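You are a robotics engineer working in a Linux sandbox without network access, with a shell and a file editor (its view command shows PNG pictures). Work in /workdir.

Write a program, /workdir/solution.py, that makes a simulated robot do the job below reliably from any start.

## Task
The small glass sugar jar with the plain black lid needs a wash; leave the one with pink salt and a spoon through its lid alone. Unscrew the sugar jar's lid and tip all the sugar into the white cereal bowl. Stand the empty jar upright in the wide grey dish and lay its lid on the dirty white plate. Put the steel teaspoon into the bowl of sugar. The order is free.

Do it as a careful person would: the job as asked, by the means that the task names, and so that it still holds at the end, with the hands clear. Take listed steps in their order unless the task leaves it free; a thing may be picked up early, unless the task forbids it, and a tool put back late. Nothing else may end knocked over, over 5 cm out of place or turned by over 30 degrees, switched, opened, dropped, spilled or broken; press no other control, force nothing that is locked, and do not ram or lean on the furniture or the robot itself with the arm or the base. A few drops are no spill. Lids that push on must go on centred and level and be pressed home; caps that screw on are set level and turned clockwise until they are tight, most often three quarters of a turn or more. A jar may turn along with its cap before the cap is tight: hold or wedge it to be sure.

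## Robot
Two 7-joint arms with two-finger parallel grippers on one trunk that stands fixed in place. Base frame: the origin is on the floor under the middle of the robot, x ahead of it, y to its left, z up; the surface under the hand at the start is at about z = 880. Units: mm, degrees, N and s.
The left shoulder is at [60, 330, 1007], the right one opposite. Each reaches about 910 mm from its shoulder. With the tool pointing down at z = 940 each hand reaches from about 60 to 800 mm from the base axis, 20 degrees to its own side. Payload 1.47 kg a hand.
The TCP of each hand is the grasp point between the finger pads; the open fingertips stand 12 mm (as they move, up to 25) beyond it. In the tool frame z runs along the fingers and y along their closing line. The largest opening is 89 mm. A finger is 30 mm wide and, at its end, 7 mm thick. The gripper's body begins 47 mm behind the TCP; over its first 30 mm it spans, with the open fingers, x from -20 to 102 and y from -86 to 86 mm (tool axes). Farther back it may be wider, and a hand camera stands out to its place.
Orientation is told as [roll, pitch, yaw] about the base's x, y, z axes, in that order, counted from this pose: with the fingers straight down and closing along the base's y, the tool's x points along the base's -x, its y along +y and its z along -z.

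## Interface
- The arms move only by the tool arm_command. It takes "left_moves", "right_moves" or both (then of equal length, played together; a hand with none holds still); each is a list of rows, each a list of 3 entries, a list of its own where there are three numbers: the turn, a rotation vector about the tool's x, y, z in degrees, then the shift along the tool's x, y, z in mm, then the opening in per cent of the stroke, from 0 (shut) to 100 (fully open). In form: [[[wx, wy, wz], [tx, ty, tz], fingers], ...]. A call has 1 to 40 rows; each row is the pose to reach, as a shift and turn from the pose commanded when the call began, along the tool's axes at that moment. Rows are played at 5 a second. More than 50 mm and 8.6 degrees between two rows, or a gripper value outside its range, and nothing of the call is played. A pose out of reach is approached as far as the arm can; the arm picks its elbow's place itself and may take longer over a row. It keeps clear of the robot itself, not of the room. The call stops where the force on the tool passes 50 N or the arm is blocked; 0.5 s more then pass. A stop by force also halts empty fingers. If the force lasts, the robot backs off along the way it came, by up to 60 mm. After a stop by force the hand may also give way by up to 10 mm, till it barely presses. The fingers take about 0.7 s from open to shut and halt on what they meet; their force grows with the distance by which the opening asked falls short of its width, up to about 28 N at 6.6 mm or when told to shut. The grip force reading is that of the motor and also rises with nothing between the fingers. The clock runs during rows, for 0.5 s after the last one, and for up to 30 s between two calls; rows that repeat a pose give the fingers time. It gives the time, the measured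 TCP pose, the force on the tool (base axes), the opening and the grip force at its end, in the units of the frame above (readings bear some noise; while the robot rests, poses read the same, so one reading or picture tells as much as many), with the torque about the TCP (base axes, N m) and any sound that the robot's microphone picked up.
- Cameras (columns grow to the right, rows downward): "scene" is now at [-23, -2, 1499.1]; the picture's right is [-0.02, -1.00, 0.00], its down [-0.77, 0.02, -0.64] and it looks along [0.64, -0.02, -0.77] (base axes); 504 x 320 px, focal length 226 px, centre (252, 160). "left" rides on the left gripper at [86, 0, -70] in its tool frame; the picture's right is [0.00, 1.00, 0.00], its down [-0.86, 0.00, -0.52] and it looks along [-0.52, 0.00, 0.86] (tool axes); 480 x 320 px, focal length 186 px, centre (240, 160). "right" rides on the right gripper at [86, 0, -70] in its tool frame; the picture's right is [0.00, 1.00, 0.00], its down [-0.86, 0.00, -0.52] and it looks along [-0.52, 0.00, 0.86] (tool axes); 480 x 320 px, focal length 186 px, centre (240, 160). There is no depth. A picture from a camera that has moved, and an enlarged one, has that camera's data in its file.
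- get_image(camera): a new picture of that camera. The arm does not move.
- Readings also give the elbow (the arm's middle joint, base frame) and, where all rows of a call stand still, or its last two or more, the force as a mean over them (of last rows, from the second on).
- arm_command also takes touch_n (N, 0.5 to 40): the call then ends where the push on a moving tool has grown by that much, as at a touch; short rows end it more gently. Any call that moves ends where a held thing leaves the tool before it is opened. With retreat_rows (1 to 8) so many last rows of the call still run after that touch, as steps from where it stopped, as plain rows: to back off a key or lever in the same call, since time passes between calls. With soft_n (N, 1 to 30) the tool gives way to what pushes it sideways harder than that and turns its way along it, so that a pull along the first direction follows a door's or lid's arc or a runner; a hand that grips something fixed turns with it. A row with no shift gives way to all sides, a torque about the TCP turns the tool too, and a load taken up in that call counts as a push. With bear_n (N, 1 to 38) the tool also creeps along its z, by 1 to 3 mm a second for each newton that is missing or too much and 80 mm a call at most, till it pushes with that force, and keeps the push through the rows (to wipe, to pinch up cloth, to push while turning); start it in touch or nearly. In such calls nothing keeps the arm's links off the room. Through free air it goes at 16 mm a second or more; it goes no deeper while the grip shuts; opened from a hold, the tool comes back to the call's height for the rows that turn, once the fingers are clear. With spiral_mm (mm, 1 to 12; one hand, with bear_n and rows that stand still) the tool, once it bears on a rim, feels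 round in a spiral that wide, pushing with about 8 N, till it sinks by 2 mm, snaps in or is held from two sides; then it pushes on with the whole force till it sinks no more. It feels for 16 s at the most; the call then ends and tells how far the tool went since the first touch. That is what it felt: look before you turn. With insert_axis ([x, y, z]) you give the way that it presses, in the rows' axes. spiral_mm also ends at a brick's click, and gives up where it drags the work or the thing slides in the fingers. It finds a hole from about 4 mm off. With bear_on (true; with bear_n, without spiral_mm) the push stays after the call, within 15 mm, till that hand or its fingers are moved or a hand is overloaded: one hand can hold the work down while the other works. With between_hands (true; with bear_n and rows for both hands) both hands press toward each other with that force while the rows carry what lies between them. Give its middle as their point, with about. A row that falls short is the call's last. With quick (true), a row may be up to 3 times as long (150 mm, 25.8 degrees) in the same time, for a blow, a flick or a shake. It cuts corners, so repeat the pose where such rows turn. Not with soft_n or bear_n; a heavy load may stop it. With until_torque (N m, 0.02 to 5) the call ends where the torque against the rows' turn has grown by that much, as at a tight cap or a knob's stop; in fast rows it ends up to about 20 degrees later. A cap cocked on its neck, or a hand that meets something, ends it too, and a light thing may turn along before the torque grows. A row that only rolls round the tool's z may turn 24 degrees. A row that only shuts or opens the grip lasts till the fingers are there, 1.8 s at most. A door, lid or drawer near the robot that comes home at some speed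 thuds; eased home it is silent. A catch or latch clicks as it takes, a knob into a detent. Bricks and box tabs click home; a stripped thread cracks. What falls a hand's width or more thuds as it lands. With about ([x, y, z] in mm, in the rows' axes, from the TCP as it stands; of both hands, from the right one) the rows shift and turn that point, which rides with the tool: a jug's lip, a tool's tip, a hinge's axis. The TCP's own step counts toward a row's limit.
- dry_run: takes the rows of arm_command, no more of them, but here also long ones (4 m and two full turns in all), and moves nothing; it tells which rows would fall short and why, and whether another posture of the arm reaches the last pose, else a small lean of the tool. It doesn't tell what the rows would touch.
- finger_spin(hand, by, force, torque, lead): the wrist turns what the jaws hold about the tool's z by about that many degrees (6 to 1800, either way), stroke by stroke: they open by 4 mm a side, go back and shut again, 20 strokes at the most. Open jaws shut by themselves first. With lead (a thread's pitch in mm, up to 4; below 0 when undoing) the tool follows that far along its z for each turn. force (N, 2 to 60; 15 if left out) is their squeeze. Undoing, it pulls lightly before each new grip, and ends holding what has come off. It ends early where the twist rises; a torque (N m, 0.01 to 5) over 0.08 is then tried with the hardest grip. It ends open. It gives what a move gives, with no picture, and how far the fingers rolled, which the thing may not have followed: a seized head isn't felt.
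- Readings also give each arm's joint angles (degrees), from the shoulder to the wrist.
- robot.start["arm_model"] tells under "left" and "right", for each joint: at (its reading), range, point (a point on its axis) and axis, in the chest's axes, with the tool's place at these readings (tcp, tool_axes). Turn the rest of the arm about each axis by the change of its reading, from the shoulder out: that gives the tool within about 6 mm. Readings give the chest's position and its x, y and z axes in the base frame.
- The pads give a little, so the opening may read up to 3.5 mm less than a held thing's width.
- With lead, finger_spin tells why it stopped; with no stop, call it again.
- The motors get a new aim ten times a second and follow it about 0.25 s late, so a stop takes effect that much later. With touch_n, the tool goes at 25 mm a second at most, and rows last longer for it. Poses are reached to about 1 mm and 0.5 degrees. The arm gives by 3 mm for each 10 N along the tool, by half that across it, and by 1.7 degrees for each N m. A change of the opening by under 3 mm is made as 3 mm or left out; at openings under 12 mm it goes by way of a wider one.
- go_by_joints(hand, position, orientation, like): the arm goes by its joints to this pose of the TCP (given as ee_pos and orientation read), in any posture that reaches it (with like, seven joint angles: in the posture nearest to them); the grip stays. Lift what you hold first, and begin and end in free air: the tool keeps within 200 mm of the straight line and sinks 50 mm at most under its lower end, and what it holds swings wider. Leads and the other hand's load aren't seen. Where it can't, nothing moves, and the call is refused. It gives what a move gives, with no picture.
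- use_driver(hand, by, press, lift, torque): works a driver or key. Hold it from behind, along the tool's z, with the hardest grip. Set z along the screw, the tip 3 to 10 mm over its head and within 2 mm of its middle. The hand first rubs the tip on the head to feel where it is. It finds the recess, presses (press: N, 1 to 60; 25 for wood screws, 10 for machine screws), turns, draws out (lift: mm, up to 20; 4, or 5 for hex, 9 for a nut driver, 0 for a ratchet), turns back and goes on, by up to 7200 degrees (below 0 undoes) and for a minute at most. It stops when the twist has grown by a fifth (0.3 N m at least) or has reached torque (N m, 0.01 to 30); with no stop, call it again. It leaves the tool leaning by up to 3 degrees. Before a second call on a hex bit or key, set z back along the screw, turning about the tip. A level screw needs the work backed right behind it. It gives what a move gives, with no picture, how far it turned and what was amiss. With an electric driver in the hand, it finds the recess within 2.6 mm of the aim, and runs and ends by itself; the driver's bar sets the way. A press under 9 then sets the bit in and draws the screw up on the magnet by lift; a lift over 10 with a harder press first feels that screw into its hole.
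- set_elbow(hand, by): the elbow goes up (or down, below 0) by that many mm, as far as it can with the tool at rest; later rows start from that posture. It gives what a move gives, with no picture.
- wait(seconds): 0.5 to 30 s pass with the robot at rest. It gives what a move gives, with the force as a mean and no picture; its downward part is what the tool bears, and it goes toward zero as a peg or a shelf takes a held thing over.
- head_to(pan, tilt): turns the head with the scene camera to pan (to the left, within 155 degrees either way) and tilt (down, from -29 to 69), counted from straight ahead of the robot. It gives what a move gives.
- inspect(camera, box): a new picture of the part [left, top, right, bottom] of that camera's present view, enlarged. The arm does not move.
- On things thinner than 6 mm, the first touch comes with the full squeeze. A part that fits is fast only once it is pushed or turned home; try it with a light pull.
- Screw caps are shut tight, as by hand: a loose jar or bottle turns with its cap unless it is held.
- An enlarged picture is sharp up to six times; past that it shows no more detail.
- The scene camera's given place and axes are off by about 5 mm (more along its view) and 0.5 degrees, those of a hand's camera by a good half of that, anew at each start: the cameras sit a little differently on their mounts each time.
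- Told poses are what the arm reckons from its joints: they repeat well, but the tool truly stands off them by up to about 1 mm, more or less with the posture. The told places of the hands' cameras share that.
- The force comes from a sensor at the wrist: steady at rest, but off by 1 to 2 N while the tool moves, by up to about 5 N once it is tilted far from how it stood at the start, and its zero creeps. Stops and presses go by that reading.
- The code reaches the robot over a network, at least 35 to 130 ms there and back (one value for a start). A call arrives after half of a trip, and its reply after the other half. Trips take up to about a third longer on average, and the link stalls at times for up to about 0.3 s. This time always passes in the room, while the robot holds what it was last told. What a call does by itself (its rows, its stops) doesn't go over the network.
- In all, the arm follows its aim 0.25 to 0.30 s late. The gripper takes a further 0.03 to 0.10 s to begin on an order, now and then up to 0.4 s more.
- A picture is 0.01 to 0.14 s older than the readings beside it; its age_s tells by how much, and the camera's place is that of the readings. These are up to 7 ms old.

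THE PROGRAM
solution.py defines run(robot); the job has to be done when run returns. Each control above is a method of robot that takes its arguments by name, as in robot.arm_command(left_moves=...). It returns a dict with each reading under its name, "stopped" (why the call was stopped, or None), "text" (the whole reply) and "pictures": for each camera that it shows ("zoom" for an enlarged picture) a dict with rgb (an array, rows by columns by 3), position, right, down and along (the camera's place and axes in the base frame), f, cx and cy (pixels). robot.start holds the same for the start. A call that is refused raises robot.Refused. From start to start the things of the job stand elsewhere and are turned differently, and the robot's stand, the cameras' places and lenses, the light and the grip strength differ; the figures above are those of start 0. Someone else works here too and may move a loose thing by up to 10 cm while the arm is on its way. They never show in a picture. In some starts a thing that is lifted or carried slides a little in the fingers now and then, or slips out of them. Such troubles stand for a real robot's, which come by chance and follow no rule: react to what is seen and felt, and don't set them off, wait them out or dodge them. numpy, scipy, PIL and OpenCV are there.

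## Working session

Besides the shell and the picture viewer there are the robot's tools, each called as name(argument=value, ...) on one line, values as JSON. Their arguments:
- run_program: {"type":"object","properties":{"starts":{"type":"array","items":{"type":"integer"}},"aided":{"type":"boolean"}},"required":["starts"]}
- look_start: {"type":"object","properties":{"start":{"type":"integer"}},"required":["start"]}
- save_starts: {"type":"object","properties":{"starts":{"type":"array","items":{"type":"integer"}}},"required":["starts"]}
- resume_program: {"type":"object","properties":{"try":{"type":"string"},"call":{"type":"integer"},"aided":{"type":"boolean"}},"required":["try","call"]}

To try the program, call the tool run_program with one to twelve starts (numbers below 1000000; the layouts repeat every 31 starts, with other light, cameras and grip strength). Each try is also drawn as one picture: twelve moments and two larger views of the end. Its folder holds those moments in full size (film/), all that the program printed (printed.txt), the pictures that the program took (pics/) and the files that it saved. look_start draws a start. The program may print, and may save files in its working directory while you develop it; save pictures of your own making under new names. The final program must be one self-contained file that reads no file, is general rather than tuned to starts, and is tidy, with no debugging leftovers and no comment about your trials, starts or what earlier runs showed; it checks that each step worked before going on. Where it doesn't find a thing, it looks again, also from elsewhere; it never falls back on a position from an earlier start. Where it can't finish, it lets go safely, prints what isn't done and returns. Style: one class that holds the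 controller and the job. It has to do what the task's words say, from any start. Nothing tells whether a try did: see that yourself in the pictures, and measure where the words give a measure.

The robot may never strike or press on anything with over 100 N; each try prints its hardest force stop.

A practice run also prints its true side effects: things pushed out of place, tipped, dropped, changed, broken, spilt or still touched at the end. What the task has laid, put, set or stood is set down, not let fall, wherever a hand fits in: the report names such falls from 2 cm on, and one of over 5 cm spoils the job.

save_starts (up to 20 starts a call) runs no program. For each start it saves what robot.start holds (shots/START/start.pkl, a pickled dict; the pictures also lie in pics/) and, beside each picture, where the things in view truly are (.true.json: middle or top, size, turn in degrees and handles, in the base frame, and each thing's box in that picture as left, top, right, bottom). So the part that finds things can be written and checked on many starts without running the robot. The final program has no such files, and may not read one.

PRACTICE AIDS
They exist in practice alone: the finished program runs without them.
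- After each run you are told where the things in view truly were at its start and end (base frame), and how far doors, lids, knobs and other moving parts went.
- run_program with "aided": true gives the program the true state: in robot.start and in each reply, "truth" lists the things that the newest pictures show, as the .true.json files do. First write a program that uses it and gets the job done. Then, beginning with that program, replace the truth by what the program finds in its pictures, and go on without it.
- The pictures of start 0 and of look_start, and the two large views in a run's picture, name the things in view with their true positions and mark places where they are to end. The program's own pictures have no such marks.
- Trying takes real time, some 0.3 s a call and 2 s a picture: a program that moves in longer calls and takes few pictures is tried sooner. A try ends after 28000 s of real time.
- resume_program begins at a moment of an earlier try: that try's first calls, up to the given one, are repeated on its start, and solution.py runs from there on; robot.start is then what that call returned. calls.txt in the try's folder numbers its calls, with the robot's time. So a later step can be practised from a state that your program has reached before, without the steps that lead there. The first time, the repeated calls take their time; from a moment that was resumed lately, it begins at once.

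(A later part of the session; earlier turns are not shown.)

run_program(starts=[0,1,4,7,9,13,20,27], aided=true)

```text
start 0: the program crashed; ended at 152 s after 91 calls; force stops 0; side effects: teaspoon was let fall 3 cm into its place; picture: runs/013_start0/film.png
truly, at the start (base frame, mm): sugar jar middle [351.0, -84.0, 932.0], turned 153.0 degrees; cereal bowl middle [371.0, 103.0, 914.0], turned -64.0 degrees; pasta bowl middle [388.0, -315.0, 902.0], turned -170.0 degrees; sugar jar lid middle [351.0, -84.0, 981.0], turned 153.0 degrees; lunch plate middle [601.0, 284.0, 890.0], turned -6.0 degrees; teaspoon middle [697.0, -52.0, 887.0], turned 115.0 degrees
truly, at the end (base frame, mm): sugar jar middle [388.0, -313.0, 939.0], turned 124.0 degrees; cereal bowl middle [371.0, 103.0, 914.0], turned -64.0 degrees; pasta bowl middle [388.0, -315.0, 902.0], turned -170.0 degrees; sugar jar lid middle [601.0, 284.0, 896.0], turned 121.0 degrees; lunch plate middle [601.0, 284.0, 890.0], turned -6.0 degrees; teaspoon middle [701.0, -63.0, 887.0], turned 113.0 degrees; latte mug middle [825.0, -125.0, 947.0], turned -75.0 degrees; mug middle [822.0, -10.0, 927.0], turned 105.0 degrees; dish brush middle [675.0, -228.0, 900.0], turned 1.0 degrees; measuring jug middle [940.0, -50.0, 952.0], turned -100.0 degrees; kettle switch middle [793.0, 162.0, 918.0], turned to 0.0 degrees (shut 0.0, open 14.0); sponge middle [600.0, -305.0, 896.0]; mug middle [845.0, -295.0, 927.0], turned -140.0 degrees; spray bottle middle [950.0, -225.0, 1015.0], turned -70.0 degrees; kettle middle [890.0, 186.0, 994.0], turned -90.0 degrees; kettle lid middle [891.0, 214.0, 1095.0], turned to -0.0 degrees (shut 0.0, open 82.0)
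truly, parts that move: cutlery drawer slides from 0 (shut) to 420 (open) mm: 0 at the start, 0 to 0 on the way, 0 at the end; tea drawer slides from 0 (shut) to 420 (open) mm: 0 at the start, 0 to 0 on the way, 0 at the end; toaster lever slides from 0 (shut) to 76 (open) mm: -0 at the start, -0 to -0 on the way, -0 at the end; toaster browning dial turns from 0 (shut) to 250 (open) degrees: 100 at the start, 100 to 100 on the way, 100 at the end; kettle switch turns from 0 (shut) to 14 (open) degrees: 0 at the start, 0 to 0 on the way, 0 at the end; kettle lid turns from 0 (shut) to 82 (open) degrees: -0 at the start, -0 to -0 on the way, -0 at the end; utensil drawer slides from 0 (shut) to 420 (open) mm: 0 at the start, 0 to 0 on the way, 0 at the end; spray bottle trigger turns from 0 (shut) to 20 (open) degrees: -0 at the start, -0 to -0 on the way, -0 at the end
an force [-0.85, -1.9, 0.86]
!! key 150.7 right_mean force [0.01, -0.37, -0.13]
!! key 150.7 right joints allow a turn about the tool's z of [90.0, -270.0]
    150.7 release right [699.4, -63.5, 981.4] F [0.0, -0.3, -0.1] T [0.05, 0.01, 0.01] w 30.1 0.1 
!! key 152.1 right hand out of reach, approached as far as the arm can row 4 (row 4: the arm is stretched; short by 19.0 mm and 0.0 degrees)
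!! key 152.1 right joints allow a turn about the tool's z of [90.0, -270.0]
Traceback (most recent call last):
  File "solution.py", line 756, in run
    self.next_step()
    ~~~~~~~~~~~~~~^^
  File "solution.py", line 735, in next_step
    return self.fetch_spoon()
           ~~~~~~~~~~~~~~~~^^
  File "solution.py", line 696, in fetch_spoon
    self.move(hand, away, step=20)
    ~~~~~~~~~^^^^^^^^^^^^^^^^^^^^^
  File "solution.py", line 771, in g
    t=time.process_time();r=f(s,*a,**k);after(s,r,time.process_time()-t,*a,**k);return r
                            ~^^^^^^^^^^
  File "solution.py", line 338, in move
    short = self.settle(hand, part[-1], reply)
  File "solution.py", line 326, in settle
    raise RuntimeError(f"the {held.name} slipped out of the {hand} hand")
RuntimeError: the spoon slipped out of the right hand

During handling of the above exception, another exception occurred:

Traceback (most recent call last):
  File "solution.py", line 763, in run
    Job(robot).run()
    ~~~~~~~~~~~~~~^^
  File "solution.py", line 759, in run
    self.back_off()
    ~~~~~~~~~~~~~^^
  File "solution.py", line 744, in back_off
    self.shift(hand, along(80) - (0 if self.held[hand] else 30) * tool[:, 2], step=20)
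    ~~~~~~~~~~^^^^^^^^^^^^^^^^^^^^^^^^^^^^^^^^^^^^^^^^^^^^^^^^^^^^^^^^^^^^^^^^^^^^^^^^
  File "solution.py", line 346, in shift
    return self.move(hand, (self.aim[hand][0] + offset, self.aim[hand][1]), **options)
           ~~~~~~~~~^^^^^^^^^^^^^^^^^^^^^^^^^^^^^^^^^^^^^^^^^^^^^^^^^^^^^^^^^^^^^^^^^^
  File "solution.py", line 771, in g
    t=time.process_time();r=f(s,*a,**k);after(s,r,time.process_time()-t,*a,**k);return r
                            ~^^^^^^^^^^
  File "solution.py", line 342, in move
    raise RuntimeError(f"the {hand} hand fell short: {reply['stopped'] or 'out of reach'}")
RuntimeError: the right hand fell short: out of reach

start 1: the program ran to its end; ended at 183 s after 112 calls; force stops 0; side effects: none; picture: runs/013_start1/film.png
truly, at the start (base frame, mm): sugar jar middle [607.0, -54.0, 932.0], turned 29.0 degrees; cereal bowl middle [316.0, 156.0, 914.0], turned -94.0 degrees; pasta bowl middle [351.0, -406.0, 902.0], turned 83.0 degrees; sugar jar lid middle [607.0, -54.0, 981.0], turned 29.0 degrees; lunch plate middle [593.0, 208.0, 890.0], turned 119.0 degrees; teaspoon middle [604.0, -167.0, 887.0], turned 175.0 degrees; sponge middle [550.0, -305.0, 896.0]; lid middle [530.0, 438.0, 996.0], turned -60.0 degrees; dish brush middle [625.0, -228.0, 900.0], turned 1.0 degrees; plastic beaker middle [645.0, -404.0, 977.0], turned -90.0 degrees
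truly, at the end (base frame, mm): sugar jar middle [352.0, -412.0, 939.0], turned -26.0 degrees; cereal bowl middle [316.0, 156.0, 914.0], turned -94.0 degrees; pasta bowl middle [351.0, -406.0, 902.0], turned 83.0 degrees; sugar jar lid middle [593.0, 208.0, 896.0], turned -40.0 degrees; lunch plate middle [593.0, 208.0, 890.0], turned 119.0 degrees; teaspoon middle [335.0, 177.0, 928.0], turned -130.0 degrees; frother plunger middle [705.0, -614.0, 1232.0], turned -90.0 degrees; cutlery caddy middle [717.0, -618.0, 1212.0], turned -90.0 degrees; lid middle [530.0, 438.0, 996.0], turned -60.0 degrees
truly, parts that move: toaster lever slides from 0 (shut) to 76 (open) mm: -0 at the start, -0 to -0 on the way, -0 at the end; toaster browning dial turns from 0 (shut) to 250 (open) degrees: 100 at the start, 100 to 100 on the way, 100 at the end; spray bottle trigger turns from 0 (shut) to 20 (open) degrees: -0 at the start, -0 to -0 on the way, -0 at the end; kettle switch turns from 0 (shut) to 14 (open) degrees: 0 at the start, 0 to 0 on the way, 0 at the end; tea drawer slides from 0 (shut) to 420 (open) mm: 0 at the start, 0 to 0 on the way, 0 at the end; kettle lid turns from 0 (shut) to 82 (open) degrees: -0 at the start, -0 to -0 on the way, -0 at the end; cutlery drawer slides from 0 (shut) to 420 (open) mm: 0 at the start, 0 to 0 on the way, 0 at the end; utensil drawer slides from 0 (shut) to 420 (open) mm: 0 at the start, 0 to 0 on the way, 0 at the end
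4.9, -168.4, 918.6] F [0.2, 0.1, 0.0] T [-0.02, 0.03, 0.01] w 29.4 0.1 
!! key 163.4 right joints allow a turn about the tool's z of [160.0, -230.0]
!! key 163.4 stopped in row 6 (right hand) the force on the tool changed by as much as was asked; the commanded pose now lies on the row's line, as far along as the tool got
    163.4 fetch_spoon right [615.3, -168.2, 906.0] F [-0.1, 0.3, 0.6] T [-0.05, 0.0, 0.0] w 29.4 0.1 touch
!! key 164.2 right joints allow a turn about the tool's z of [160.0, -230.0]
    164.2 shift right [615.0, -168.2, 906.7] F [0.2, 0.1, 0.0] T [-0.02, 0.03, 0.01] w 29.4 0.1 
!! key 165.4 left_mean force [0.02, 0.31, 0.68]
!! key 165.4 right_mean force [0.15, 0.11, -0.1]
!! key 165.4 right joints allow a turn about the tool's z of [160.0, -230.0]
    165.4 grip right [615.1, -168.2, 906.8] F [0.2, 0.1, -0.1] T [-0.03, 0.02, 0.0] w 7.8 28.0 
!! key 167.2 right joints allow a turn about the tool's z of [150.0, -210.0]
        inhand spoon [-12.1, -0.2, 19.5] 2 7.8
    167.2 fetch_spoon right [614.4, -168.3, 1015.8] F [0.4, -0.5, -1.0] T [0.07, 0.03, 0.01] w 7.8 27.8 
      plan plan_dip right cost 0.7 [-130.3, 37.5] [33, 4, 26, 130, -45, 10, 51] 0.2s
      route right 1 [np.float64(50.0)]
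        inhand spoon [-11.9, -0.0, 19.1] 20 7.8
        inhand spoon [-11.9, -0.6, 18.9] 38 7.8
!! key 171.9 right joints allow a turn about the tool's z of [130.0, -220.0]
        inhand spoon [-12.1, -0.1, 19.6] 38 7.8
    171.9 dip_spoon right [332.2, 175.5, 974.8] F [0.4, 0.0, -0.2] T [0.03, 0.06, 0.05] w 7.8 27.6 
!! key 173.5 right joints allow a turn about the tool's z of [120.0, -230.0]
        inhand spoon [-11.2, -0.2, 19.3] 38 7.8
    173.5 dip_spoon right [331.9, 175.1, 955.0] F [0.0, 0.0, -0.3] T [0.03, 0.01, 0.02] w 7.8 27.8 
!! key 174.5 left_mean force [0.32, 0.28, 0.16]
!! key 174.5 right_mean force [0.37, 0.02, -0.15]
!! key 174.5 right joints allow a turn about the tool's z of [120.0, -230.0]
    174.5 release right [332.8, 174.9, 955.1] F [0.4, 0.0, -0.1] T [0.02, 0.05, 0.04] w 30.1 0.1 
!! key 176.3 right joints allow a turn about the tool's z of [200.0, -210.0]
    176.3 dip_spoon right [312.1, 151.0, 1053.6] F [0.1, -0.1, -0.4] T [0.07, 0.0, 0.03] w 30.1 0.1 
      route right 1 [np.float64(90.0)]
   survey jar [352.0, -412.0, 939.0] 0
   survey bowl [316.0, 156.0, 914.0] 0
   survey dish [351.0, -406.0, 902.0] 0
   survey plate [593.0, 208.0, 890.0] 0
   survey spoon [335.0, 177.0, 928.0] 33
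   survey lid [593.0, 208.0, 896.0] 0

start 4: the program ran to its end; ended at 159 s after 95 calls; force stops 0; side effects: none; picture: runs/013_start4/film.png
truly, at the start (base frame, mm): sugar jar middle [294.0, -153.0, 932.0], turned -144.0 degrees; cereal bowl middle [476.0, -91.0, 914.0], turned 161.0 degrees; pasta bowl middle [341.0, -376.0, 902.0], turned -102.0 degrees; sugar jar lid middle [294.0, -153.0, 981.0], turned -144.0 degrees; lunch plate middle [547.0, 165.0, 890.0], turned -19.0 degrees; teaspoon middle [623.0, -137.0, 887.0], turned -106.0 degrees; lid middle [530.0, 338.0, 996.0], turned -60.0 degrees
truly, at the end (base frame, mm): sugar jar middle [341.0, -376.0, 939.0], turned -155.0 degrees; cereal bowl middle [476.0, -91.0, 914.0], turned 161.0 degrees; pasta bowl middle [341.0, -376.0, 902.0], turned -102.0 degrees; sugar jar lid middle [543.0, 161.0, 896.0], turned 94.0 degrees; lunch plate middle [547.0, 165.0, 890.0], turned -19.0 degrees; teaspoon middle [499.0, -73.0, 929.0], turned -143.0 degrees; frother plunger middle [705.0, -714.0, 1232.0], turned -90.0 degrees; steel pot clip middle [705.0, -688.0, 1259.0], turned -90.0 degrees
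truly, parts that move: kettle lid turns from 0 (shut) to 82 (open) degrees: -0 at the start, -0 to -0 on the way, -0 at the end; toaster lever slides from 0 (shut) to 76 (open) mm: -0 at the start, -0 to -0 on the way, -0 at the end; toaster browning dial turns from 0 (shut) to 250 (open) degrees: 100 at the start, 100 to 100 on the way, 100 at the end; kitchen scale tare button slides from 0 (shut) to 2 (open) mm: -0 at the start, -0 to -0 on the way, -0 at the end; kettle switch turns from 0 (shut) to 14 (open) degrees: 0 at the start, 0 to 0 on the way, 0 at the end; tea drawer slides from 0 (shut) to 420 (open) mm: 0 at the start, 0 to 0 on the way, 0 at the end; cutlery drawer slides from 0 (shut) to 420 (open) mm: 0 at the start, 0 to 0 on the way, 0 at the end; spray bottle trigger turns from 0 (shut) to 20 (open) degrees: -0 at the start, -0 to -0 on the way, -0 at the end
6.0, -125.9, 918.8] F [0.0, 0.2, 0.1] T [-0.03, 0.0, 0.02] w 29.7 0.1 
!! key 141.3 right joints allow a turn about the tool's z of [240.0, -150.0]
!! key 141.3 stopped in row 6 (right hand) the force on the tool changed by as much as was asked; the commanded pose now lies on the row's line, as far along as the tool got
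    141.3 fetch_spoon right [625.8, -125.5, 904.5] F [-0.5, 0.3, 0.7] T [-0.03, -0.02, 0.0] w 30.1 0.5 touch
!! key 142.1 right joints allow a turn about the tool's z of [240.0, -150.0]
    142.1 shift right [625.6, -125.7, 905.5] F [-0.1, -0.1, 0.2] T [0.01, -0.01, 0.01] w 29.7 0.0 
!! key 143.1 left_mean force [0.62, 0.29, 0.17]
!! key 143.1 right_mean force [-0.03, -0.12, 0.13]
!! key 143.1 right joints allow a turn about the tool's z of [240.0, -150.0]
    143.1 grip right [625.6, -125.6, 905.5] F [-0.1, -0.1, 0.3] T [0.01, -0.02, 0.02] w 7.7 27.7 
!! key 145.0 right joints allow a turn about the tool's z of [230.0, -140.0]
        inhand spoon [-12.2, 0.3, 18.7] 1 7.7
    145.0 fetch_spoon right [625.8, -125.3, 1016.8] F [0.0, 0.0, -0.1] T [0.0, 0.01, 0.01] w 7.7 27.7 
      plan plan_dip right cost 1.1 [-142.4, 37.6] [18, -9, 16, 145, 36, 7, -37] 0.3s
      route right 1 [np.float64(60.0)]
        inhand spoon [-11.9, 0.6, 17.7] 19 7.7
        inhand spoon [-11.1, 0.3, 18.1] 38 7.7
!! key 150.0 right joints allow a turn about the tool's z of [240.0, -220.0]
        inhand spoon [-10.8, 0.8, 18.0] 38 7.7
    150.0 dip_spoon right [496.3, -74.9, 975.8] F [0.0, 0.0, -0.1] T [0.0, 0.01, 0.02] w 7.7 28.0 
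!! key 151.6 right joints allow a turn about the tool's z of [240.0, -220.0]
        inhand spoon [-11.0, 0.9, 18.6] 38 7.7
    151.6 dip_spoon right [496.1, -75.0, 955.4] F [-0.2, 0.1, 0.2] T [-0.02, 0.0, 0.02] w 7.7 28.0 
!! key 152.6 left_mean force [0.67, -0.03, 0.13]
!! key 152.6 right_mean force [-0.08, 0.02, 0.2]
!! key 152.6 right joints allow a turn about the tool's z of [240.0, -220.0]
    152.6 release right [496.1, -74.9, 955.3] F [-0.2, -0.1, 0.2] T [0.0, 0.0, 0.03] w 30.1 0.1 
!! key 154.3 right joints allow a turn about the tool's z of [230.0, -210.0]
    154.3 dip_spoon right [471.2, -93.7, 1054.7] F [0.1, -0.1, -0.3] T [0.04, -0.01, 0.04] w 30.1 0.1 
      route right 1 [np.float64(69.0)]
   survey jar [341.0, -376.0, 939.0] 0
   survey bowl [476.0, -91.0, 914.0] 0
   survey dish [341.0, -376.0, 902.0] 0
   survey plate [547.0, 165.0, 890.0] 0
   survey spoon [499.0, -73.0, 929.0] 32
   survey lid [543.0, 161.0, 896.0] 0

start 7: the program ran to its end; ended at 151 s after 91 calls; force stops 0; side effects: none; picture: runs/013_start7/film.png
truly, at the start (base frame, mm): sugar jar middle [551.0, 94.0, 932.0], turned 50.0 degrees; cereal bowl middle [458.0, 313.0, 914.0], turned 42.0 degrees; pasta bowl middle [470.0, -270.0, 902.0], turned -90.0 degrees; sugar jar lid middle [551.0, 94.0, 981.0], turned 50.0 degrees; lunch plate middle [725.0, 236.0, 890.0], turned 0.0 degrees; teaspoon middle [717.0, -32.0, 887.0], turned 157.0 degrees; sponge middle [650.0, -255.0, 896.0]
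truly, at the end (base frame, mm): sugar jar middle [473.0, -273.0, 939.0], turned 0.0 degrees; cereal bowl middle [458.0, 313.0, 914.0], turned 42.0 degrees; pasta bowl middle [470.0, -270.0, 902.0], turned -90.0 degrees; sugar jar lid middle [723.0, 237.0, 896.0], turned -124.0 degrees; lunch plate middle [725.0, 236.0, 890.0], turned 0.0 degrees; teaspoon middle [475.0, 335.0, 928.0], turned -125.0 degrees
truly, parts that move: cutlery drawer slides from 0 (shut) to 420 (open) mm: 0 at the start, 0 to 0 on the way, 0 at the end; tea drawer slides from 0 (shut) to 420 (open) mm: 0 at the start, 0 to 0 on the way, 0 at the end; kettle switch turns from 0 (shut) to 14 (open) degrees: 0 at the start, 0 to 0 on the way, 0 at the end; toaster lever slides from 0 (shut) to 76 (open) mm: -0 at the start, -0 to -0 on the way, -0 at the end; kettle lid turns from 0 (shut) to 82 (open) degrees: -0 at the start, -0 to -0 on the way, -0 at the end; utensil drawer slides from 0 (shut) to 420 (open) mm: 0 at the start, 0 to 0 on the way, 0 at the end; spray bottle trigger turns from 0 (shut) to 20 (open) degrees: -0 at the start, -0 to -0 on the way, -0 at the end; toaster browning dial turns from 0 (shut) to 250 (open) degrees: 100 at the start, 100 to 100 on the way, 100 at the end
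1.04]
!! key 128.1 right_mean force [-0.08, 0.21, 0.13]
!! key 128.1 right joints allow a turn about the tool's z of [130.0, -240.0]
    128.1 release right [711.3, -31.5, 998.1] F [-0.1, 0.1, 0.1] T [-0.01, 0.0, -0.01] w 29.6 0.1 
!! key 129.9 right joints allow a turn about the tool's z of [130.0, -240.0]
    129.9 fetch_spoon right [721.5, -35.2, 922.0] F [0.2, -0.1, 0.2] T [0.02, 0.03, -0.01] w 29.6 0.1 
!! key 131.7 right joints allow a turn about the tool's z of [140.0, -240.0]
    131.7 fetch_spoon right [722.0, -34.5, 908.7] F [0.5, 0.4, 2.7] T [-0.05, 0.04, -0.02] w 29.2 0.0 
!! key 132.9 left_mean force [-1.62, -0.25, -0.92]
!! key 132.9 right_mean force [-0.51, -1.01, 3.82]
!! key 132.9 right joints allow a turn about the tool's z of [140.0, -240.0]
    132.9 grip right [722.3, -34.9, 908.2] F [-0.9, -1.2, 5.1] T [-0.07, 0.11, 0.01] w 6.8 28.0 
!! key 134.8 right joints allow a turn about the tool's z of [130.0, -230.0]
        inhand spoon [-11.7, -0.0, 18.2] 1 6.8
    134.8 fetch_spoon right [721.5, -35.0, 1018.7] F [-0.1, 0.2, -0.3] T [-0.02, -0.03, -0.01] w 6.8 28.1 
      plan plan_dip right cost 1.1 [-126.2, 37.6] [57, 38, -2, 91, -31, -3, 33] 0.3s
      route right 1 [np.float64(69.0)]
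        inhand spoon [-10.8, 0.1, 18.4] 18 6.8
        inhand spoon [-12.0, 0.2, 19.3] 39 6.8
!! key 140.1 right joints allow a turn about the tool's z of [220.0, -230.0]
        inhand spoon [-11.2, -0.0, 18.5] 39 6.8
    140.1 dip_spoon right [469.6, 328.0, 974.0] F [0.1, 0.5, -0.2] T [-0.05, 0.04, -0.14] w 6.8 27.8 
!! key 141.7 right joints allow a turn about the tool's z of [220.0, -240.0]
        inhand spoon [-11.0, 0.2, 19.5] 39 6.8
    141.7 dip_spoon right [469.9, 327.4, 954.4] F [0.1, 0.2, 0.2] T [-0.04, 0.06, -0.12] w 6.8 27.5 
!! key 142.7 left_mean force [-1.75, -0.27, -0.93]
!! key 142.7 right_mean force [0.08, 0.39, 0.13]
!! key 142.7 right joints allow a turn about the tool's z of [220.0, -240.0]
    142.7 release right [469.9, 327.4, 954.4] F [0.2, 0.5, 0.1] T [-0.04, 0.07, -0.12] w 29.9 0.0 
!! key 144.5 right joints allow a turn about the tool's z of [220.0, -230.0]
    144.5 dip_spoon right [446.4, 294.7, 1043.7] F [0.4, 0.4, 0.0] T [-0.02, 0.08, -0.09] w 29.9 0.1 
      route right 1 [np.float64(98.0)]
   survey jar [473.0, -273.0, 939.0] 0
   survey bowl [458.0, 313.0, 914.0] 0
   survey dish [470.0, -270.0, 902.0] 0
   survey plate [725.0, 236.0, 890.0] 0
   survey spoon [475.0, 335.0, 928.0] 33
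   survey lid [723.0, 237.0, 896.0] 0

start 9: the program ran to its end; ended at 215 s after 135 calls; force stops 0; side effects: none; picture: runs/013_start9/film.png
truly, at the start (base frame, mm): sugar jar middle [482.0, -200.0, 932.0], turned 88.0 degrees; cereal bowl middle [577.0, 52.0, 914.0], turned -89.0 degrees; pasta bowl middle [498.0, -588.0, 902.0], turned 145.0 degrees; sugar jar lid middle [482.0, -200.0, 981.0], turned 88.0 degrees; lunch plate middle [705.0, 250.0, 890.0], turned -90.0 degrees; teaspoon middle [745.0, -77.0, 887.0], turned -126.0 degrees
truly, at the end (base frame, mm): sugar jar middle [498.0, -588.0, 939.0], turned 92.0 degrees; cereal bowl middle [577.0, 52.0, 914.0], turned -89.0 degrees; pasta bowl middle [498.0, -588.0, 902.0], turned 145.0 degrees; sugar jar lid middle [705.0, 250.0, 896.0], turned 38.0 degrees; lunch plate middle [705.0, 250.0, 890.0], turned -90.0 degrees; teaspoon middle [563.0, 76.0, 927.0], turned -44.0 degrees
truly, parts that move: toaster lever slides from 0 (shut) to 76 (open) mm: -0 at the start, -0 to -0 on the way, -0 at the end; kitchen scale tare button slides from 0 (shut) to 2 (open) mm: -0 at the start, -0 to -0 on the way, -0 at the end; kettle lid turns from 0 (shut) to 82 (open) degrees: -0 at the start, -0 to -0 on the way, -0 at the end; kettle switch turns from 0 (shut) to 14 (open) degrees: 0 at the start, 0 to 0 on the way, 0 at the end; tea drawer slides from 0 (shut) to 420 (open) mm: 0 at the start, 0 to 0 on the way, 0 at the end; cutlery drawer slides from 0 (shut) to 420 (open) mm: 0 at the start, 0 to 0 on the way, 0 at the end; utensil drawer slides from 0 (shut) to 420 (open) mm: 0 at the start, 0 to 0 on the way, 0 at the end
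1 fetch_spoon right [707.3, -37.9, 920.9] F [0.3, 0.0, 0.3] T [0.0, 0.06, -0.02] w 30.0 0.1 
!! key 195.3 right joints allow a turn about the tool's z of [220.0, -160.0]
!! key 195.3 stopped in row 6 (right hand) the force on the tool changed by as much as was asked; the commanded pose now lies on the row's line, as far along as the tool got
    195.3 fetch_spoon right [707.7, -38.0, 907.2] F [0.8, -0.1, 0.9] T [0.04, 0.13, 0.0] w 30.0 0.3 touch
!! key 196.2 right joints allow a turn about the tool's z of [220.0, -160.0]
    196.2 shift right [707.4, -37.9, 908.6] F [0.2, 0.2, 0.1] T [-0.02, 0.03, -0.01] w 30.0 0.0 
!! key 197.4 left_mean force [0.01, -0.02, 0.32]
!! key 197.4 right_mean force [0.35, -0.13, 0.42]
!! key 197.4 right joints allow a turn about the tool's z of [220.0, -160.0]
    197.4 grip right [707.6, -37.8, 909.3] F [0.4, -0.2, 0.9] T [0.08, 0.05, 0.0] w 6.9 27.6 
!! key 199.5 right joints allow a turn about the tool's z of [210.0, -150.0]
        inhand spoon [-11.8, 2.1, 19.9] 32 6.3
    199.5 fetch_spoon right [705.9, -37.2, 1018.7] F [0.3, 0.3, 0.2] T [-0.02, 0.05, -0.01] w 6.3 27.4 
      plan plan_dip right cost 1.1 [-50.3, 37.6] [1, 51, 39, 64, 18, 81, -103] 0.3s
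      route right 1 [np.float64(66.0)]
        inhand spoon [-12.0, 2.1, 20.8] 26 6.3
        inhand spoon [-12.3, 2.0, 20.2] 50 6.3
!! key 204.9 right joints allow a turn about the tool's z of [290.0, -90.0]
        inhand spoon [-11.9, 1.4, 19.9] 50 6.3
    204.9 dip_spoon right [563.1, 68.7, 975.1] F [0.5, 0.5, 0.5] T [-0.08, 0.0, 0.05] w 6.3 27.2 
!! key 206.5 right joints allow a turn about the tool's z of [290.0, -90.0]
        inhand spoon [-12.3, 2.1, 20.6] 50 6.3
    206.5 dip_spoon right [563.7, 68.1, 954.9] F [0.7, -0.1, -0.1] T [0.01, 0.06, 0.03] w 6.3 26.3 
!! key 207.7 left_mean force [-0.09, -0.2, 0.36]
!! key 207.7 right_mean force [0.78, -0.1, 0.07]
!! key 207.7 right joints allow a turn about the tool's z of [290.0, -90.0]
    207.7 release right [563.7, 68.1, 954.8] F [0.7, 0.0, 0.1] T [0.0, 0.05, 0.03] w 30.0 0.1 
!! key 209.6 right joints allow a turn about the tool's z of [280.0, -80.0]
    209.6 dip_spoon right [586.5, 39.6, 1048.1] F [0.6, 0.0, 0.0] T [0.0, 0.05, 0.02] w 30.0 0.0 
      route right 1 [np.float64(95.0)]
   survey jar [498.0, -588.0, 939.0] 0
   survey bowl [577.0, 52.0, 914.0] 0
   survey dish [498.0, -588.0, 902.0] 0
   survey plate [705.0, 250.0, 890.0] 0
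   survey spoon [563.0, 76.0, 927.0] 34
   survey lid [705.0, 250.0, 896.0] 0

start 13: the program ran to its end; ended at 155 s after 91 calls; force stops 0; side effects: none; picture: runs/013_start13/film.png
truly, at the start (base frame, mm): sugar jar middle [439.0, -113.0, 932.0], turned -142.0 degrees; cereal bowl middle [713.0, -53.0, 914.0], turned 44.0 degrees; pasta bowl middle [495.0, -548.0, 902.0], turned 12.0 degrees; sugar jar lid middle [439.0, -113.0, 981.0], turned -142.0 degrees; lunch plate middle [755.0, 200.0, 890.0], turned -90.0 degrees; teaspoon middle [758.0, -219.0, 887.0], turned 178.0 degrees; lid middle [680.0, 338.0, 996.0], turned -60.0 degrees
truly, at the end (base frame, mm): sugar jar middle [495.0, -547.0, 939.0], turned 143.0 degrees; cereal bowl middle [713.0, -53.0, 914.0], turned 44.0 degrees; pasta bowl middle [495.0, -548.0, 902.0], turned 12.0 degrees; sugar jar lid middle [747.0, 201.0, 896.0], turned 51.0 degrees; lunch plate middle [755.0, 200.0, 890.0], turned -90.0 degrees; teaspoon middle [737.0, -43.0, 927.0], turned -154.0 degrees
truly, parts that move: tea drawer slides from 0 (shut) to 420 (open) mm: 0 at the start, 0 to 0 on the way, 0 at the end; toaster browning dial turns from 0 (shut) to 250 (open) degrees: 100 at the start, 100 to 100 on the way, 100 at the end; toaster lever slides from 0 (shut) to 76 (open) mm: -0 at the start, -0 to -0 on the way, -0 at the end; kitchen scale tare button slides from 0 (shut) to 2 (open) mm: -0 at the start, -0 to -0 on the way, -0 at the end; kettle lid turns from 0 (shut) to 82 (open) degrees: -0 at the start, -0 to -0 on the way, -0 at the end; kettle switch turns from 0 (shut) to 14 (open) degrees: 0 at the start, 0 to 0 on the way, 0 at the end; spray bottle trigger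 turns from 0 (shut) to 20 (open) degrees: -0 at the start, -0 to -0 on the way, -0 at the end; cutlery drawer slides from 0 (shut) to 420 (open) mm: 0 at the start, 0 to 0 on the way, 0 at the end
.3, 0.9, -0.5] T [-0.15, 0.02, -0.02] w 29.6 0.1 
!! key 135.8 right joints allow a turn about the tool's z of [170.0, -200.0]
!! key 135.8 stopped in row 6 (right hand) the force on the tool changed by as much as was asked; the commanded pose now lies on the row's line, as far along as the tool got
    135.8 fetch_spoon right [765.2, -219.3, 907.1] F [-0.2, 0.3, 0.4] T [-0.08, 0.01, -0.02] w 29.6 0.0 touch
!! key 136.7 right joints allow a turn about the tool's z of [170.0, -200.0]
    136.7 shift right [765.1, -219.3, 908.0] F [0.1, 0.5, -0.3] T [-0.09, 0.01, -0.02] w 29.6 0.1 
!! key 138.0 left_mean force [-0.97, -1.34, 1.79]
!! key 138.0 right_mean force [0.04, 0.4, -0.29]
!! key 138.0 right joints allow a turn about the tool's z of [170.0, -200.0]
    138.0 grip right [765.2, -219.4, 908.2] F [0.1, 0.3, -0.3] T [-0.06, 0.01, -0.01] w 7.1 28.1 
!! key 139.9 right joints allow a turn about the tool's z of [170.0, -190.0]
        inhand spoon [-11.2, -0.0, 19.1] 0 7.1
    139.9 fetch_spoon right [764.6, -219.3, 1017.8] F [0.4, 0.5, -1.0] T [-0.08, 0.03, -0.02] w 7.1 27.5 
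      plan plan_dip right cost 0.9 [-155.9, 37.7] [15, 30, 7, 102, -16, 0, 12] 0.3s
      route right 1 [np.float64(67.0)]
        inhand spoon [-10.4, 0.1, 19.5] 19 7.1
        inhand spoon [-10.7, -0.6, 19.7] 38 7.1
!! key 145.4 right joints allow a turn about the tool's z of [220.0, -220.0]
        inhand spoon [-10.9, 0.1, 19.7] 38 7.1
    145.4 dip_spoon right [732.3, -44.9, 974.3] F [0.2, 2.1, -1.5] T [-0.19, -0.13, -0.22] w 7.1 27.8 
!! key 147.1 right joints allow a turn about the tool's z of [230.0, -230.0]
        inhand spoon [-10.7, 0.4, 19.5] 38 7.1
    147.1 dip_spoon right [732.2, -44.6, 955.0] F [0.1, 2.0, -1.5] T [-0.19, -0.15, -0.21] w 7.1 27.6 
!! key 148.4 left_mean force [-0.96, -1.36, 1.87]
!! key 148.4 right_mean force [-0.08, 2.03, -1.56]
!! key 148.4 right joints allow a turn about the tool's z of [230.0, -230.0]
    148.4 release right [732.4, -44.6, 954.6] F [-0.2, 2.0, -1.6] T [-0.16, -0.21, -0.22] w 29.9 0.0 
!! key 150.4 right joints allow a turn about the tool's z of [220.0, -220.0]
    150.4 dip_spoon right [698.6, -59.4, 1048.0] F [0.1, 2.1, -1.6] T [-0.16, -0.17, -0.22] w 29.9 0.0 
      route right 1 [np.float64(64.0)]
   survey jar [495.0, -547.0, 939.0] 0
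   survey bowl [713.0, -53.0, 914.0] 0
   survey dish [495.0, -548.0, 902.0] 0
   survey plate [755.0, 200.0, 890.0] 0
   survey spoon [737.0, -43.0, 927.0] 33
   survey lid [747.0, 201.0, 896.0] 0

start 20: the program crashed; ended at 184 s after 103 calls; force stops 0; side effects: sugar jar tipped; picture: runs/013_start20/film.png
truly, at the start (base frame, mm): sugar jar middle [287.0, -113.0, 932.0], turned 101.0 degrees; cereal bowl middle [347.0, 71.0, 914.0], turned 146.0 degrees; pasta bowl middle [340.0, -383.0, 902.0], turned 1.0 degrees; sugar jar lid middle [287.0, -113.0, 981.0], turned 101.0 degrees; lunch plate middle [605.0, 300.0, 890.0], turned -90.0 degrees; teaspoon middle [557.0, -125.0, 887.0], turned 149.0 degrees; lid middle [530.0, 438.0, 996.0], turned -60.0 degrees
truly, at the end (base frame, mm): sugar jar middle [678.0, 120.0, 913.0], turned 135.0 degrees; cereal bowl middle [347.0, 71.0, 914.0], turned 146.0 degrees; pasta bowl middle [340.0, -383.0, 902.0], turned 1.0 degrees; sugar jar lid middle [712.0, 154.0, 913.0], turned 135.0 degrees; lunch plate middle [604.0, 300.0, 890.0], turned -89.0 degrees; teaspoon middle [557.0, -125.0, 887.0], turned 149.0 degrees; kettle switch middle [744.0, 162.0, 918.0], turned to 0.0 degrees (shut 0.0, open 14.0); kettle middle [840.0, 186.0, 994.0], turned -90.0 degrees; kettle lid middle [841.0, 214.0, 1095.0], turned to -0.0 degrees (shut 0.0, open 82.0); mug middle [772.0, -10.0, 927.0], turned 105.0 degrees; kettle base middle [840.0, 218.0, 891.0], turned -90.0 degrees; latte mug middle [775.0, -125.0, 947.0], turned -75.0 degrees; tumbler middle [785.0, 365.0, 926.0], turned -90.0 degrees; measuring jug middle [890.0, -50.0, 952.0], turned -100.0 degrees; tea drawer middle [469.0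, 100.0, 754.0], slid to 0.0 (shut 0.0, open 420.0); juice box middle [530.0, 438.0, 939.0], turned -60.0 degrees
truly, parts that move: kettle lid turns from 0 (shut) to 82 (open) degrees: -0 at the start, -0 to -0 on the way, -0 at the end; toaster lever slides from 0 (shut) to 76 (open) mm: -0 at the start, -0 to -0 on the way, -0 at the end; kettle switch turns from 0 (shut) to 14 (open) degrees: 0 at the start, 0 to 0.1 on the way, 0 at the end; tea drawer slides from 0 (shut) to 420 (open) mm: 0 at the start, 0 to 0 on the way, 0 at the end; cutlery drawer slides from 0 (shut) to 420 (open) mm: 0 at the start, 0 to 0 on the way, 0 at the end; toaster browning dial turns from 0 (shut) to 250 (open) degrees: 100 at the start, 100 to 100 on the way, 100 at the end; kitchen scale tare button slides from 0 (shut) to 2 (open) mm: -0 at the start, -0 to -0 on the way, -0 at the end
-0.12] w 89.2 1.7 
!! key 184.2 left joints allow a turn about the tool's z of [190.0, -320.0]
Traceback (most recent call last):
  File "solution.py", line 756, in run
    self.next_step()
    ~~~~~~~~~~~~~~^^
  File "solution.py", line 728, in next_step
    return self.unscrew()
           ~~~~~~~~~~~~^^
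  File "solution.py", line 595, in unscrew
    holder = self.bring_jar_near().hold.hand
             ~~~~~~~~~~~~~~~~~~~^^
  File "solution.py", line 589, in bring_jar_near
    self.carry_jar(*move)
    ~~~~~~~~~~~~~~^^^^^^^
  File "solution.py", line 571, in carry_jar
    self.lift_jar(carry.hand, carry.grip)
    ~~~~~~~~~~~~~^^^^^^^^^^^^^^^^^^^^^^^^
  File "solution.py", line 545, in lift_jar
    plan = self.hold_jar(hand, grip)
  File "solution.py", line 538, in hold_jar
    self.move(hand, *plan.poses()[:2], step=20)
    ~~~~~~~~~^^^^^^^^^^^^^^^^^^^^^^^^^^^^^^^^^^
  File "solution.py", line 771, in g
    t=time.process_time();r=f(s,*a,**k);after(s,r,time.process_time()-t,*a,**k);return r
                            ~^^^^^^^^^^
  File "solution.py", line 342, in move
    raise RuntimeError(f"the {hand} hand fell short: {reply['stopped'] or 'out of reach'}")
RuntimeError: the left hand fell short: out of reach

During handling of the above exception, another exception occurred:

Traceback (most recent call last):
  File "solution.py", line 763, in run
    Job(robot).run()
    ~~~~~~~~~~~~~~^^
  File "solution.py", line 759, in run
    self.back_off()
    ~~~~~~~~~~~~~^^
  File "solution.py", line 744, in back_off
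    self.shift(hand, along(80) - (0 if self.held[hand] else 30) * tool[:, 2], step=20)
    ~~~~~~~~~~^^^^^^^^^^^^^^^^^^^^^^^^^^^^^^^^^^^^^^^^^^^^^^^^^^^^^^^^^^^^^^^^^^^^^^^^
  File "solution.py", line 346, in shift
    return self.move(hand, (self.aim[hand][0] + offset, self.aim[hand][1]), **options)
           ~~~~~~~~~^^^^^^^^^^^^^^^^^^^^^^^^^^^^^^^^^^^^^^^^^^^^^^^^^^^^^^^^^^^^^^^^^^
  File "solution.py", line 771, in g
    t=time.process_time();r=f(s,*a,**k);after(s,r,time.process_time()-t,*a,**k);return r
                            ~^^^^^^^^^^
  File "solution.py", line 342, in move
    raise RuntimeError(f"the {hand} hand fell short: {reply['stopped'] or 'out of reach'}")
RuntimeError: the left hand fell short: out of reach

start 27: the program ran to its end; ended at 182 s after 126 calls; force stops 0; side effects: none; picture: runs/013_start27/film.png
truly, at the start (base frame, mm): sugar jar middle [505.0, 329.0, 932.0], turned -43.0 degrees; cereal bowl middle [242.0, 537.0, 914.0], turned 136.0 degrees; pasta bowl middle [832.0, 38.0, 902.0], turned 97.0 degrees; sugar jar lid middle [505.0, 329.0, 981.0], turned -43.0 degrees; lunch plate middle [357.0, 781.0, 890.0], turned -45.0 degrees; teaspoon middle [667.0, 507.0, 887.0], turned -33.0 degrees
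truly, at the end (base frame, mm): sugar jar middle [239.0, 540.0, 940.0], turned -29.0 degrees; cereal bowl middle [242.0, 538.0, 914.0], turned 137.0 degrees; pasta bowl middle [832.0, 38.0, 902.0], turned 97.0 degrees; sugar jar lid middle [356.0, 781.0, 896.0], turned -89.0 degrees; lunch plate middle [357.0, 781.0, 890.0], turned -45.0 degrees; teaspoon middle [667.0, 507.0, 887.0], turned -33.0 degrees; juice box middle [206.0, 826.0, 939.0], turned -15.0 degrees; slice of bread middle [28.0, 819.0, 893.0]; bread plate middle [28.0, 820.0, 890.0], turned -45.0 degrees; tea drawer middle [402.0, 544.0, 754.0], slid to 0.0 (shut 0.0, open 420.0)
truly, parts that move: kettle lid turns from 0 (shut) to 82 (open) degrees: -0 at the start, -0 to -0 on the way, -0 at the end; cutlery drawer slides from 0 (shut) to 420 (open) mm: 0 at the start, 0 to 0 on the way, 0 at the end; tea drawer slides from 0 (shut) to 420 (open) mm: 0 at the start, 0 to 0 on the way, 0 at the end; kettle switch turns from 0 (shut) to 14 (open) degrees: 0 at the start, 0 to 0 on the way, 0 at the end; utensil drawer slides from 0 (shut) to 420 (open) mm: 0 at the start, 0 to 0 on the way, 0 at the end; toaster browning dial turns from 0 (shut) to 250 (open) degrees: 100 at the start, 100 to 100 on the way, 100 at the end; toaster lever slides from 0 (shut) to 76 (open) mm: -0 at the start, -0 to -0 on the way, -0 at the end
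8, 1064.2] F [0.1, 0.7, -0.3] T [0.01, 0.04, 0.03] w 30.0 0.1 
      route right 1 [np.float64(122.0)]
   survey jar [239.0, 540.0, 940.0] 0
   survey bowl [242.0, 538.0, 914.0] 0
   survey dish [832.0, 38.0, 902.0] 0
   survey plate [357.0, 781.0, 890.0] 0
   survey spoon [667.0, 507.0, 887.0] 0
   survey lid [356.0, 781.0, 896.0] 0
      plan plan_side left cost 2.1 [-21.9, 57.3] [-19, -83, -83, 160, -10, 61, -85] 0.3s
      plan plan_pour left cost 2.0 [-32.7, -0.0, -2.4, 0.2, 17.4] [-20, -77, -66, 154, 9, 76, -37] 0.8s
      plan plan_side left cost 4.1 [-19.0, 58.4] [20, 52, 4, 82, 11, -26, -12] 0.3s
      plan plan_side right cost 2.5 [89.0, 64.2] [62, 72, 35, 51, -20, -7, -16] 0.3s
      plan plan_pour right cost 9.1 [96.7, 0.8, -2.0, 2.1, 11.2] [51, 80, 76, 47, -72, 15, 49] 0.7s
      plan plan_side right cost 1.0 [36.8, 61.1] [6, 66, 23, 56, -69, -13, 41] 0.3s
!! key 172.0 left_mean force [1.33, 0.99, -2.97]
!! key 172.0 right_mean force [-0.24, -0.06, -0.25]
!! key 172.0 left joints allow a turn about the tool's z of [210.0, -210.0]
    172.0 release left [253.6, 699.9, 1350.6] F [1.2, 0.9, -3.0] T [0.21, -0.05, 0.08] w 88.9 0.1 
      plan plan_side left cost 2.1 [-20.7, 60.7] [-19, -94, -87, 160, -21, 63, -74] 0.3s
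      route left 3 [np.float64(22.0), np.float64(31.0), np.float64(25.0)]
!! swing failed left [-36.1, -63.5, -41.5, 140.2, 3.8, 58.8, -56.2] [-26.8, -71.3, -44.7, 139.9, -8.7, 59.4, -45.7] 
      route left 1 [np.float64(32.0)]
!! swing failed left [-24.3, -75.9, -65.1, 146.6, 9.5, 76.2, -84.2] [-15.3, -95.9, -66.8, 146.5, -8.0, 75.9, -65.9] 
      route left 1 [np.float64(20.0)]
!! swing failed left [-24.3, -75.8, -65.1, 146.5, 9.5, 76.1, -84.2] [-15.3, -95.9, -66.8, 146.5, -8.0, 75.9, -65.9] 
      route left 1 [np.float64(20.0)]
!! swing failed left [-24.3, -75.8, -65.1, 146.6, 9.5, 76.1, -84.2] [-15.3, -95.9, -66.8, 146.5, -8.0, 75.9, -65.9] 
Trying again: the left arm found no way.
!! key 181.0 left_mean force [4.53, -2.42, -2.45]
!! key 181.0 right_mean force [-0.03, -0.05, -0.29]
!! key 181.0 right joints allow a turn about the tool's z of [210.0, -210.0]
    181.0 release right [355.3, -625.3, 1350.5] F [0.1, 0.0, -0.5] T [-0.03, -0.02, 0.01] w 88.9 0.1 
!! key 181.8 left_mean force [4.51, -2.42, -2.43]
!! key 181.8 right_mean force [0.07, 0.05, -0.5]
!! key 181.8 left joints allow a turn about the tool's z of [120.0, -300.0]
    181.8 release left [178.8, 562.9, 1075.2] F [4.5, -2.5, -2.5] T [-0.02, -0.13, 0.1] w 88.9 0.0
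```

```bash
cd /workdir; for s in 0 1 4 7 9 13 20 27; do echo "== $s"; grep -E "^!!|Trying" runs/013_start$s/printed.txt | grep -v -E "mean force|allow a turn|as much as was|swing failed" | cut -c1-250 | head -8; done; echo; grep -v -E "mean force|allow a turn|plan_" runs/013_start0/printed.txt | grep -B12 -A2 "^Trying" | cut -c1-140
```

```text
== 0
!! stopped stopped in row 5 (right hand): the held thing left the tool; the commanded pose is now the measured one
!! key 149.5 stopped in row 5 (right hand) the held thing left the tool; the commanded pose is now the measured one
Trying again: the spoon slipped out of the right hand.
!! key 152.1 right hand out of reach, approached as far as the arm can row 4 (row 4: the arm is stretched; short by 19.0 mm and 0.0 degrees)
== 1
== 4
== 7
== 9
!! MOVED spoon [745.0, -77.0, 887.0] [703.0, -44.0, 887.0] t 171.5 hand dist before [926, 111] after [926, 35] ['run', 'next_step', 'fetch_spoon', 'g', 'move']
Trying again: the right hand missed the spoon.
== 13
== 20
!! stopped stopped in row 6 (left hand): the held thing left the tool; the commanded pose is now the measured one
!! key 33.0 stopped in row 6 (left hand) the held thing left the tool; the commanded pose is now the measured one
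Trying again: the jar slipped out of the left hand.
!! stopped stopped (left hand): the held thing left the tool; the commanded pose is now the measured one
!! key 62.5 stopped (left hand) the held thing left the tool; the commanded pose is now the measured one
Trying again: the jar slipped out of the left hand.
Trying again: the right hand missed the jar.
Trying again: the right hand missed the jar.
== 27
!! key 99.3 right hand out of reach, approached as far as the arm can row 14 (row 14: the arm would meet the other arm; short by 4.0 mm and 9.0 degrees)
!! key 100.7 right hand out of reach, approached as far as the arm can row 3 (row 3: the arm would meet the other arm; short by 1.0 mm and 5.0 degrees)
Trying again: the right hand fell short: out of reach.
!! key 112.8 right hand out of reach, approached as far as the arm can row 8 (row 8: the arm would meet the other arm; short by 3.0 mm and 3.0 degrees)
Trying again: the right hand fell short: out of reach.
!! key 122.6 right hand out of reach, approached as far as the arm can row 6 (row 6: the arm would meet the other arm; short by 4.0 mm and 3.0 degrees)
Trying again: the right hand fell short: out of reach.
!! key 130.8 right hand out of reach, approached as far as the arm can row 7 (row 7: the arm would meet the other arm; short by 7.0 mm and 7.0 degrees)

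    129.6 stand_jar right [374.0, -251.9, 1072.8] F [0.0, 0.6, 0.2] T [-0.02, 0.01, -0.03] w 88.7 0.1 
      route right 1 [np.float64(123.0)]
      route right 1 [np.float64(87.0)]
    141.9 release right [696.3, -63.8, 997.1] F [0.1, -0.2, -0.1] T [0.03, 0.03, 0.01] w 29.5 0.1 
    143.5 fetch_spoon right [699.9, -63.3, 919.0] F [-0.2, 0.1, -0.2] T [-0.02, -0.03, 0.0] w 29.5 0.1 
!! key 145.4 stopped in row 6 (right hand) the force on the tool changed by as much as was asked; the commanded pose now lies on the row's l
    145.4 fetch_spoon right [699.7, -63.2, 906.8] F [0.1, 0.0, 0.8] T [0.01, 0.02, 0.02] w 29.5 0.1 touch
    146.2 shift right [699.7, -63.4, 907.7] F [-0.4, 0.0, -0.1] T [-0.01, -0.05, 0.01] w 29.5 0.2 
    147.9 grip right [699.7, -63.4, 908.0] F [-0.1, 0.0, 0.1] T [0.0, -0.03, 0.0] w 7.6 27.4 
!! stopped stopped in row 5 (right hand): the held thing left the tool; the commanded pose is now the measured one
!! key 149.5 stopped in row 5 (right hand) the held thing left the tool; the commanded pose is now the measured one
        inhand spoon [-1.5, 7.4, 94.0] 13 0.0
Trying again: the spoon slipped out of the right hand.
    150.7 release right [699.4, -63.5, 981.4] F [0.0, -0.3, -0.1] T [0.05, 0.01, 0.01] w 30.1 0.1 
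!! key 152.1 right hand out of reach, approached as far as the arm can row 4 (row 4: the arm is stretched; short by 19.0 mm and 0.0 degrees)
```

```bash
cd /workdir; grep -v -E "mean force|allow a turn|plan_" runs/013_start20/printed.txt | head -50 | cut -c1-150
```

```text
      route left 1 [np.float64(145.0)]
      route right 1 [np.float64(138.0)]
   survey jar [287.0, -113.0, 932.0] 0
   survey bowl [347.0, 71.0, 914.0] 0
   survey dish [340.0, -383.0, 902.0] 0
   survey plate [605.0, 300.0, 890.0] 0
   survey spoon [557.0, -125.0, 887.0] 0
    18.7 release left [355.7, 625.3, 1351.3] F [0.2, 0.4, 0.1] T [-0.04, 0.03, -0.02] w 88.8 0.0 
      route left 1 [np.float64(107.0)]
    28.7 hold_jar left [286.0, -109.4, 958.2] F [0.5, -0.2, 0.4] T [0.07, 0.05, -0.05] w 88.8 0.1 
    30.6 grip left [286.1, -109.3, 958.4] F [0.2, -0.2, 0.4] T [0.05, 0.03, -0.02] w 67.7 28.0 
!! stopped stopped in row 6 (left hand): the held thing left the tool; the commanded pose is now the measured one
!! key 33.0 stopped in row 6 (left hand) the held thing left the tool; the commanded pose is now the measured one
        inhand jar [-118.7, -3.8, 41.1] 0 0.0
Trying again: the jar slipped out of the left hand.
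    33.9 release right [324.8, -652.9, 1350.9] F [-0.8, 0.5, -1.0] T [-0.14, -0.16, 0.05] w 88.8 0.1 
    35.0 release left [286.5, -109.4, 1057.5] F [0.4, -0.3, 0.2] T [0.04, 0.03, -0.05] w 30.0 0.1 
      route left 1 [np.float64(104.0)]
   survey jar [291.0, -111.0, 932.0] 0
   survey bowl [347.0, 71.0, 914.0] 0
   survey dish [340.0, -383.0, 902.0] 0
   survey plate [605.0, 300.0, 890.0] 0
   survey spoon [557.0, -125.0, 887.0] 0
    47.4 release left [355.9, 624.9, 1351.0] F [0.2, 0.1, -0.6] T [0.04, -0.04, 0.01] w 88.4 0.0 
      route left 1 [np.float64(105.0)]
    56.0 hold_jar left [290.5, -107.3, 957.2] F [0.1, -0.1, -0.1] T [-0.01, 0.0, 0.0] w 88.4 0.1 
    57.8 grip left [290.9, -107.3, 957.4] F [-0.2, -0.1, 0.1] T [0.01, 0.04, -0.06] w 65.5 27.6 
        inhand jar [-22.7, 0.3, 12.0] 0 65.5
    60.6 lift_jar left [291.0, -107.7, 1057.3] F [0.4, -0.3, -2.1] T [-0.01, 0.01, -0.06] w 65.5 27.8 
      route left 1 [np.float64(15.0)]
!! stopped stopped (left hand): the held thing left the tool; the commanded pose is now the measured one
!! key 62.5 stopped (left hand) the held thing left the tool; the commanded pose is now the measured one
        inhand jar [-124.2, -131.7, 82.7] 90 0.0
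Trying again: the jar slipped out of the left hand.
    63.4 release right [324.7, -652.9, 1350.9] F [-1.1, 1.2, -0.8] T [-0.18, -0.16, 0.02] w 88.8 0.0 
    64.5 release left [536.5, 60.9, 1057.2] F [0.2, 0.4, -0.5] T [-0.06, -0.04, -0.06] w 30.0 0.0 
      route left 1 [np.float64(98.0)]
   survey jar [668.0, 127.0, 913.0] 90
   survey bowl [347.0, 71.0, 914.0] 0
   survey dish [340.0, -383.0, 902.0] 0
   survey plate [604.0, 300.0, 890.0] 0
   survey spoon [557.0, -125.0, 887.0] 0
    75.5 release right [324.7, -652.8, 1351.0] F [-1.0, 1.1, -0.8] T [-0.18, -0.14, 0.01] w 88.8 0.1 
      route right 1 [np.float64(83.0)]
    81.8 hold_jar right [665.6, 123.8, 943.8] F [1.0, 2.0, -1.9] T [0.1, -0.11, -0.11] w 88.8 0.1 
    83.7 grip right [665.1, 124.0, 945.6] F [0.3, 1.1, 2.6] T [0.11, -0.06, -0.09] w 59.2 27.5 
Trying again: the right hand missed the jar.
    85.8 release left [355.9, 624.8, 1350.8] F [0.5, 0.1, -1.0] T [0.09, -0.04, 0.03] w 88.4 0.1 
    87.5 release right [664.8, 124.1, 946.0] F [0.8, 2.0, -1.5] T [0.07, -0.08, -0.13] w 88.8 0.1 
    89.2 shift right [646.3, 103.4, 1032.3] F [1.3, 1.4, -1.3] T [0.07, -0.05, -0.04] w 88.8 0.0 
```

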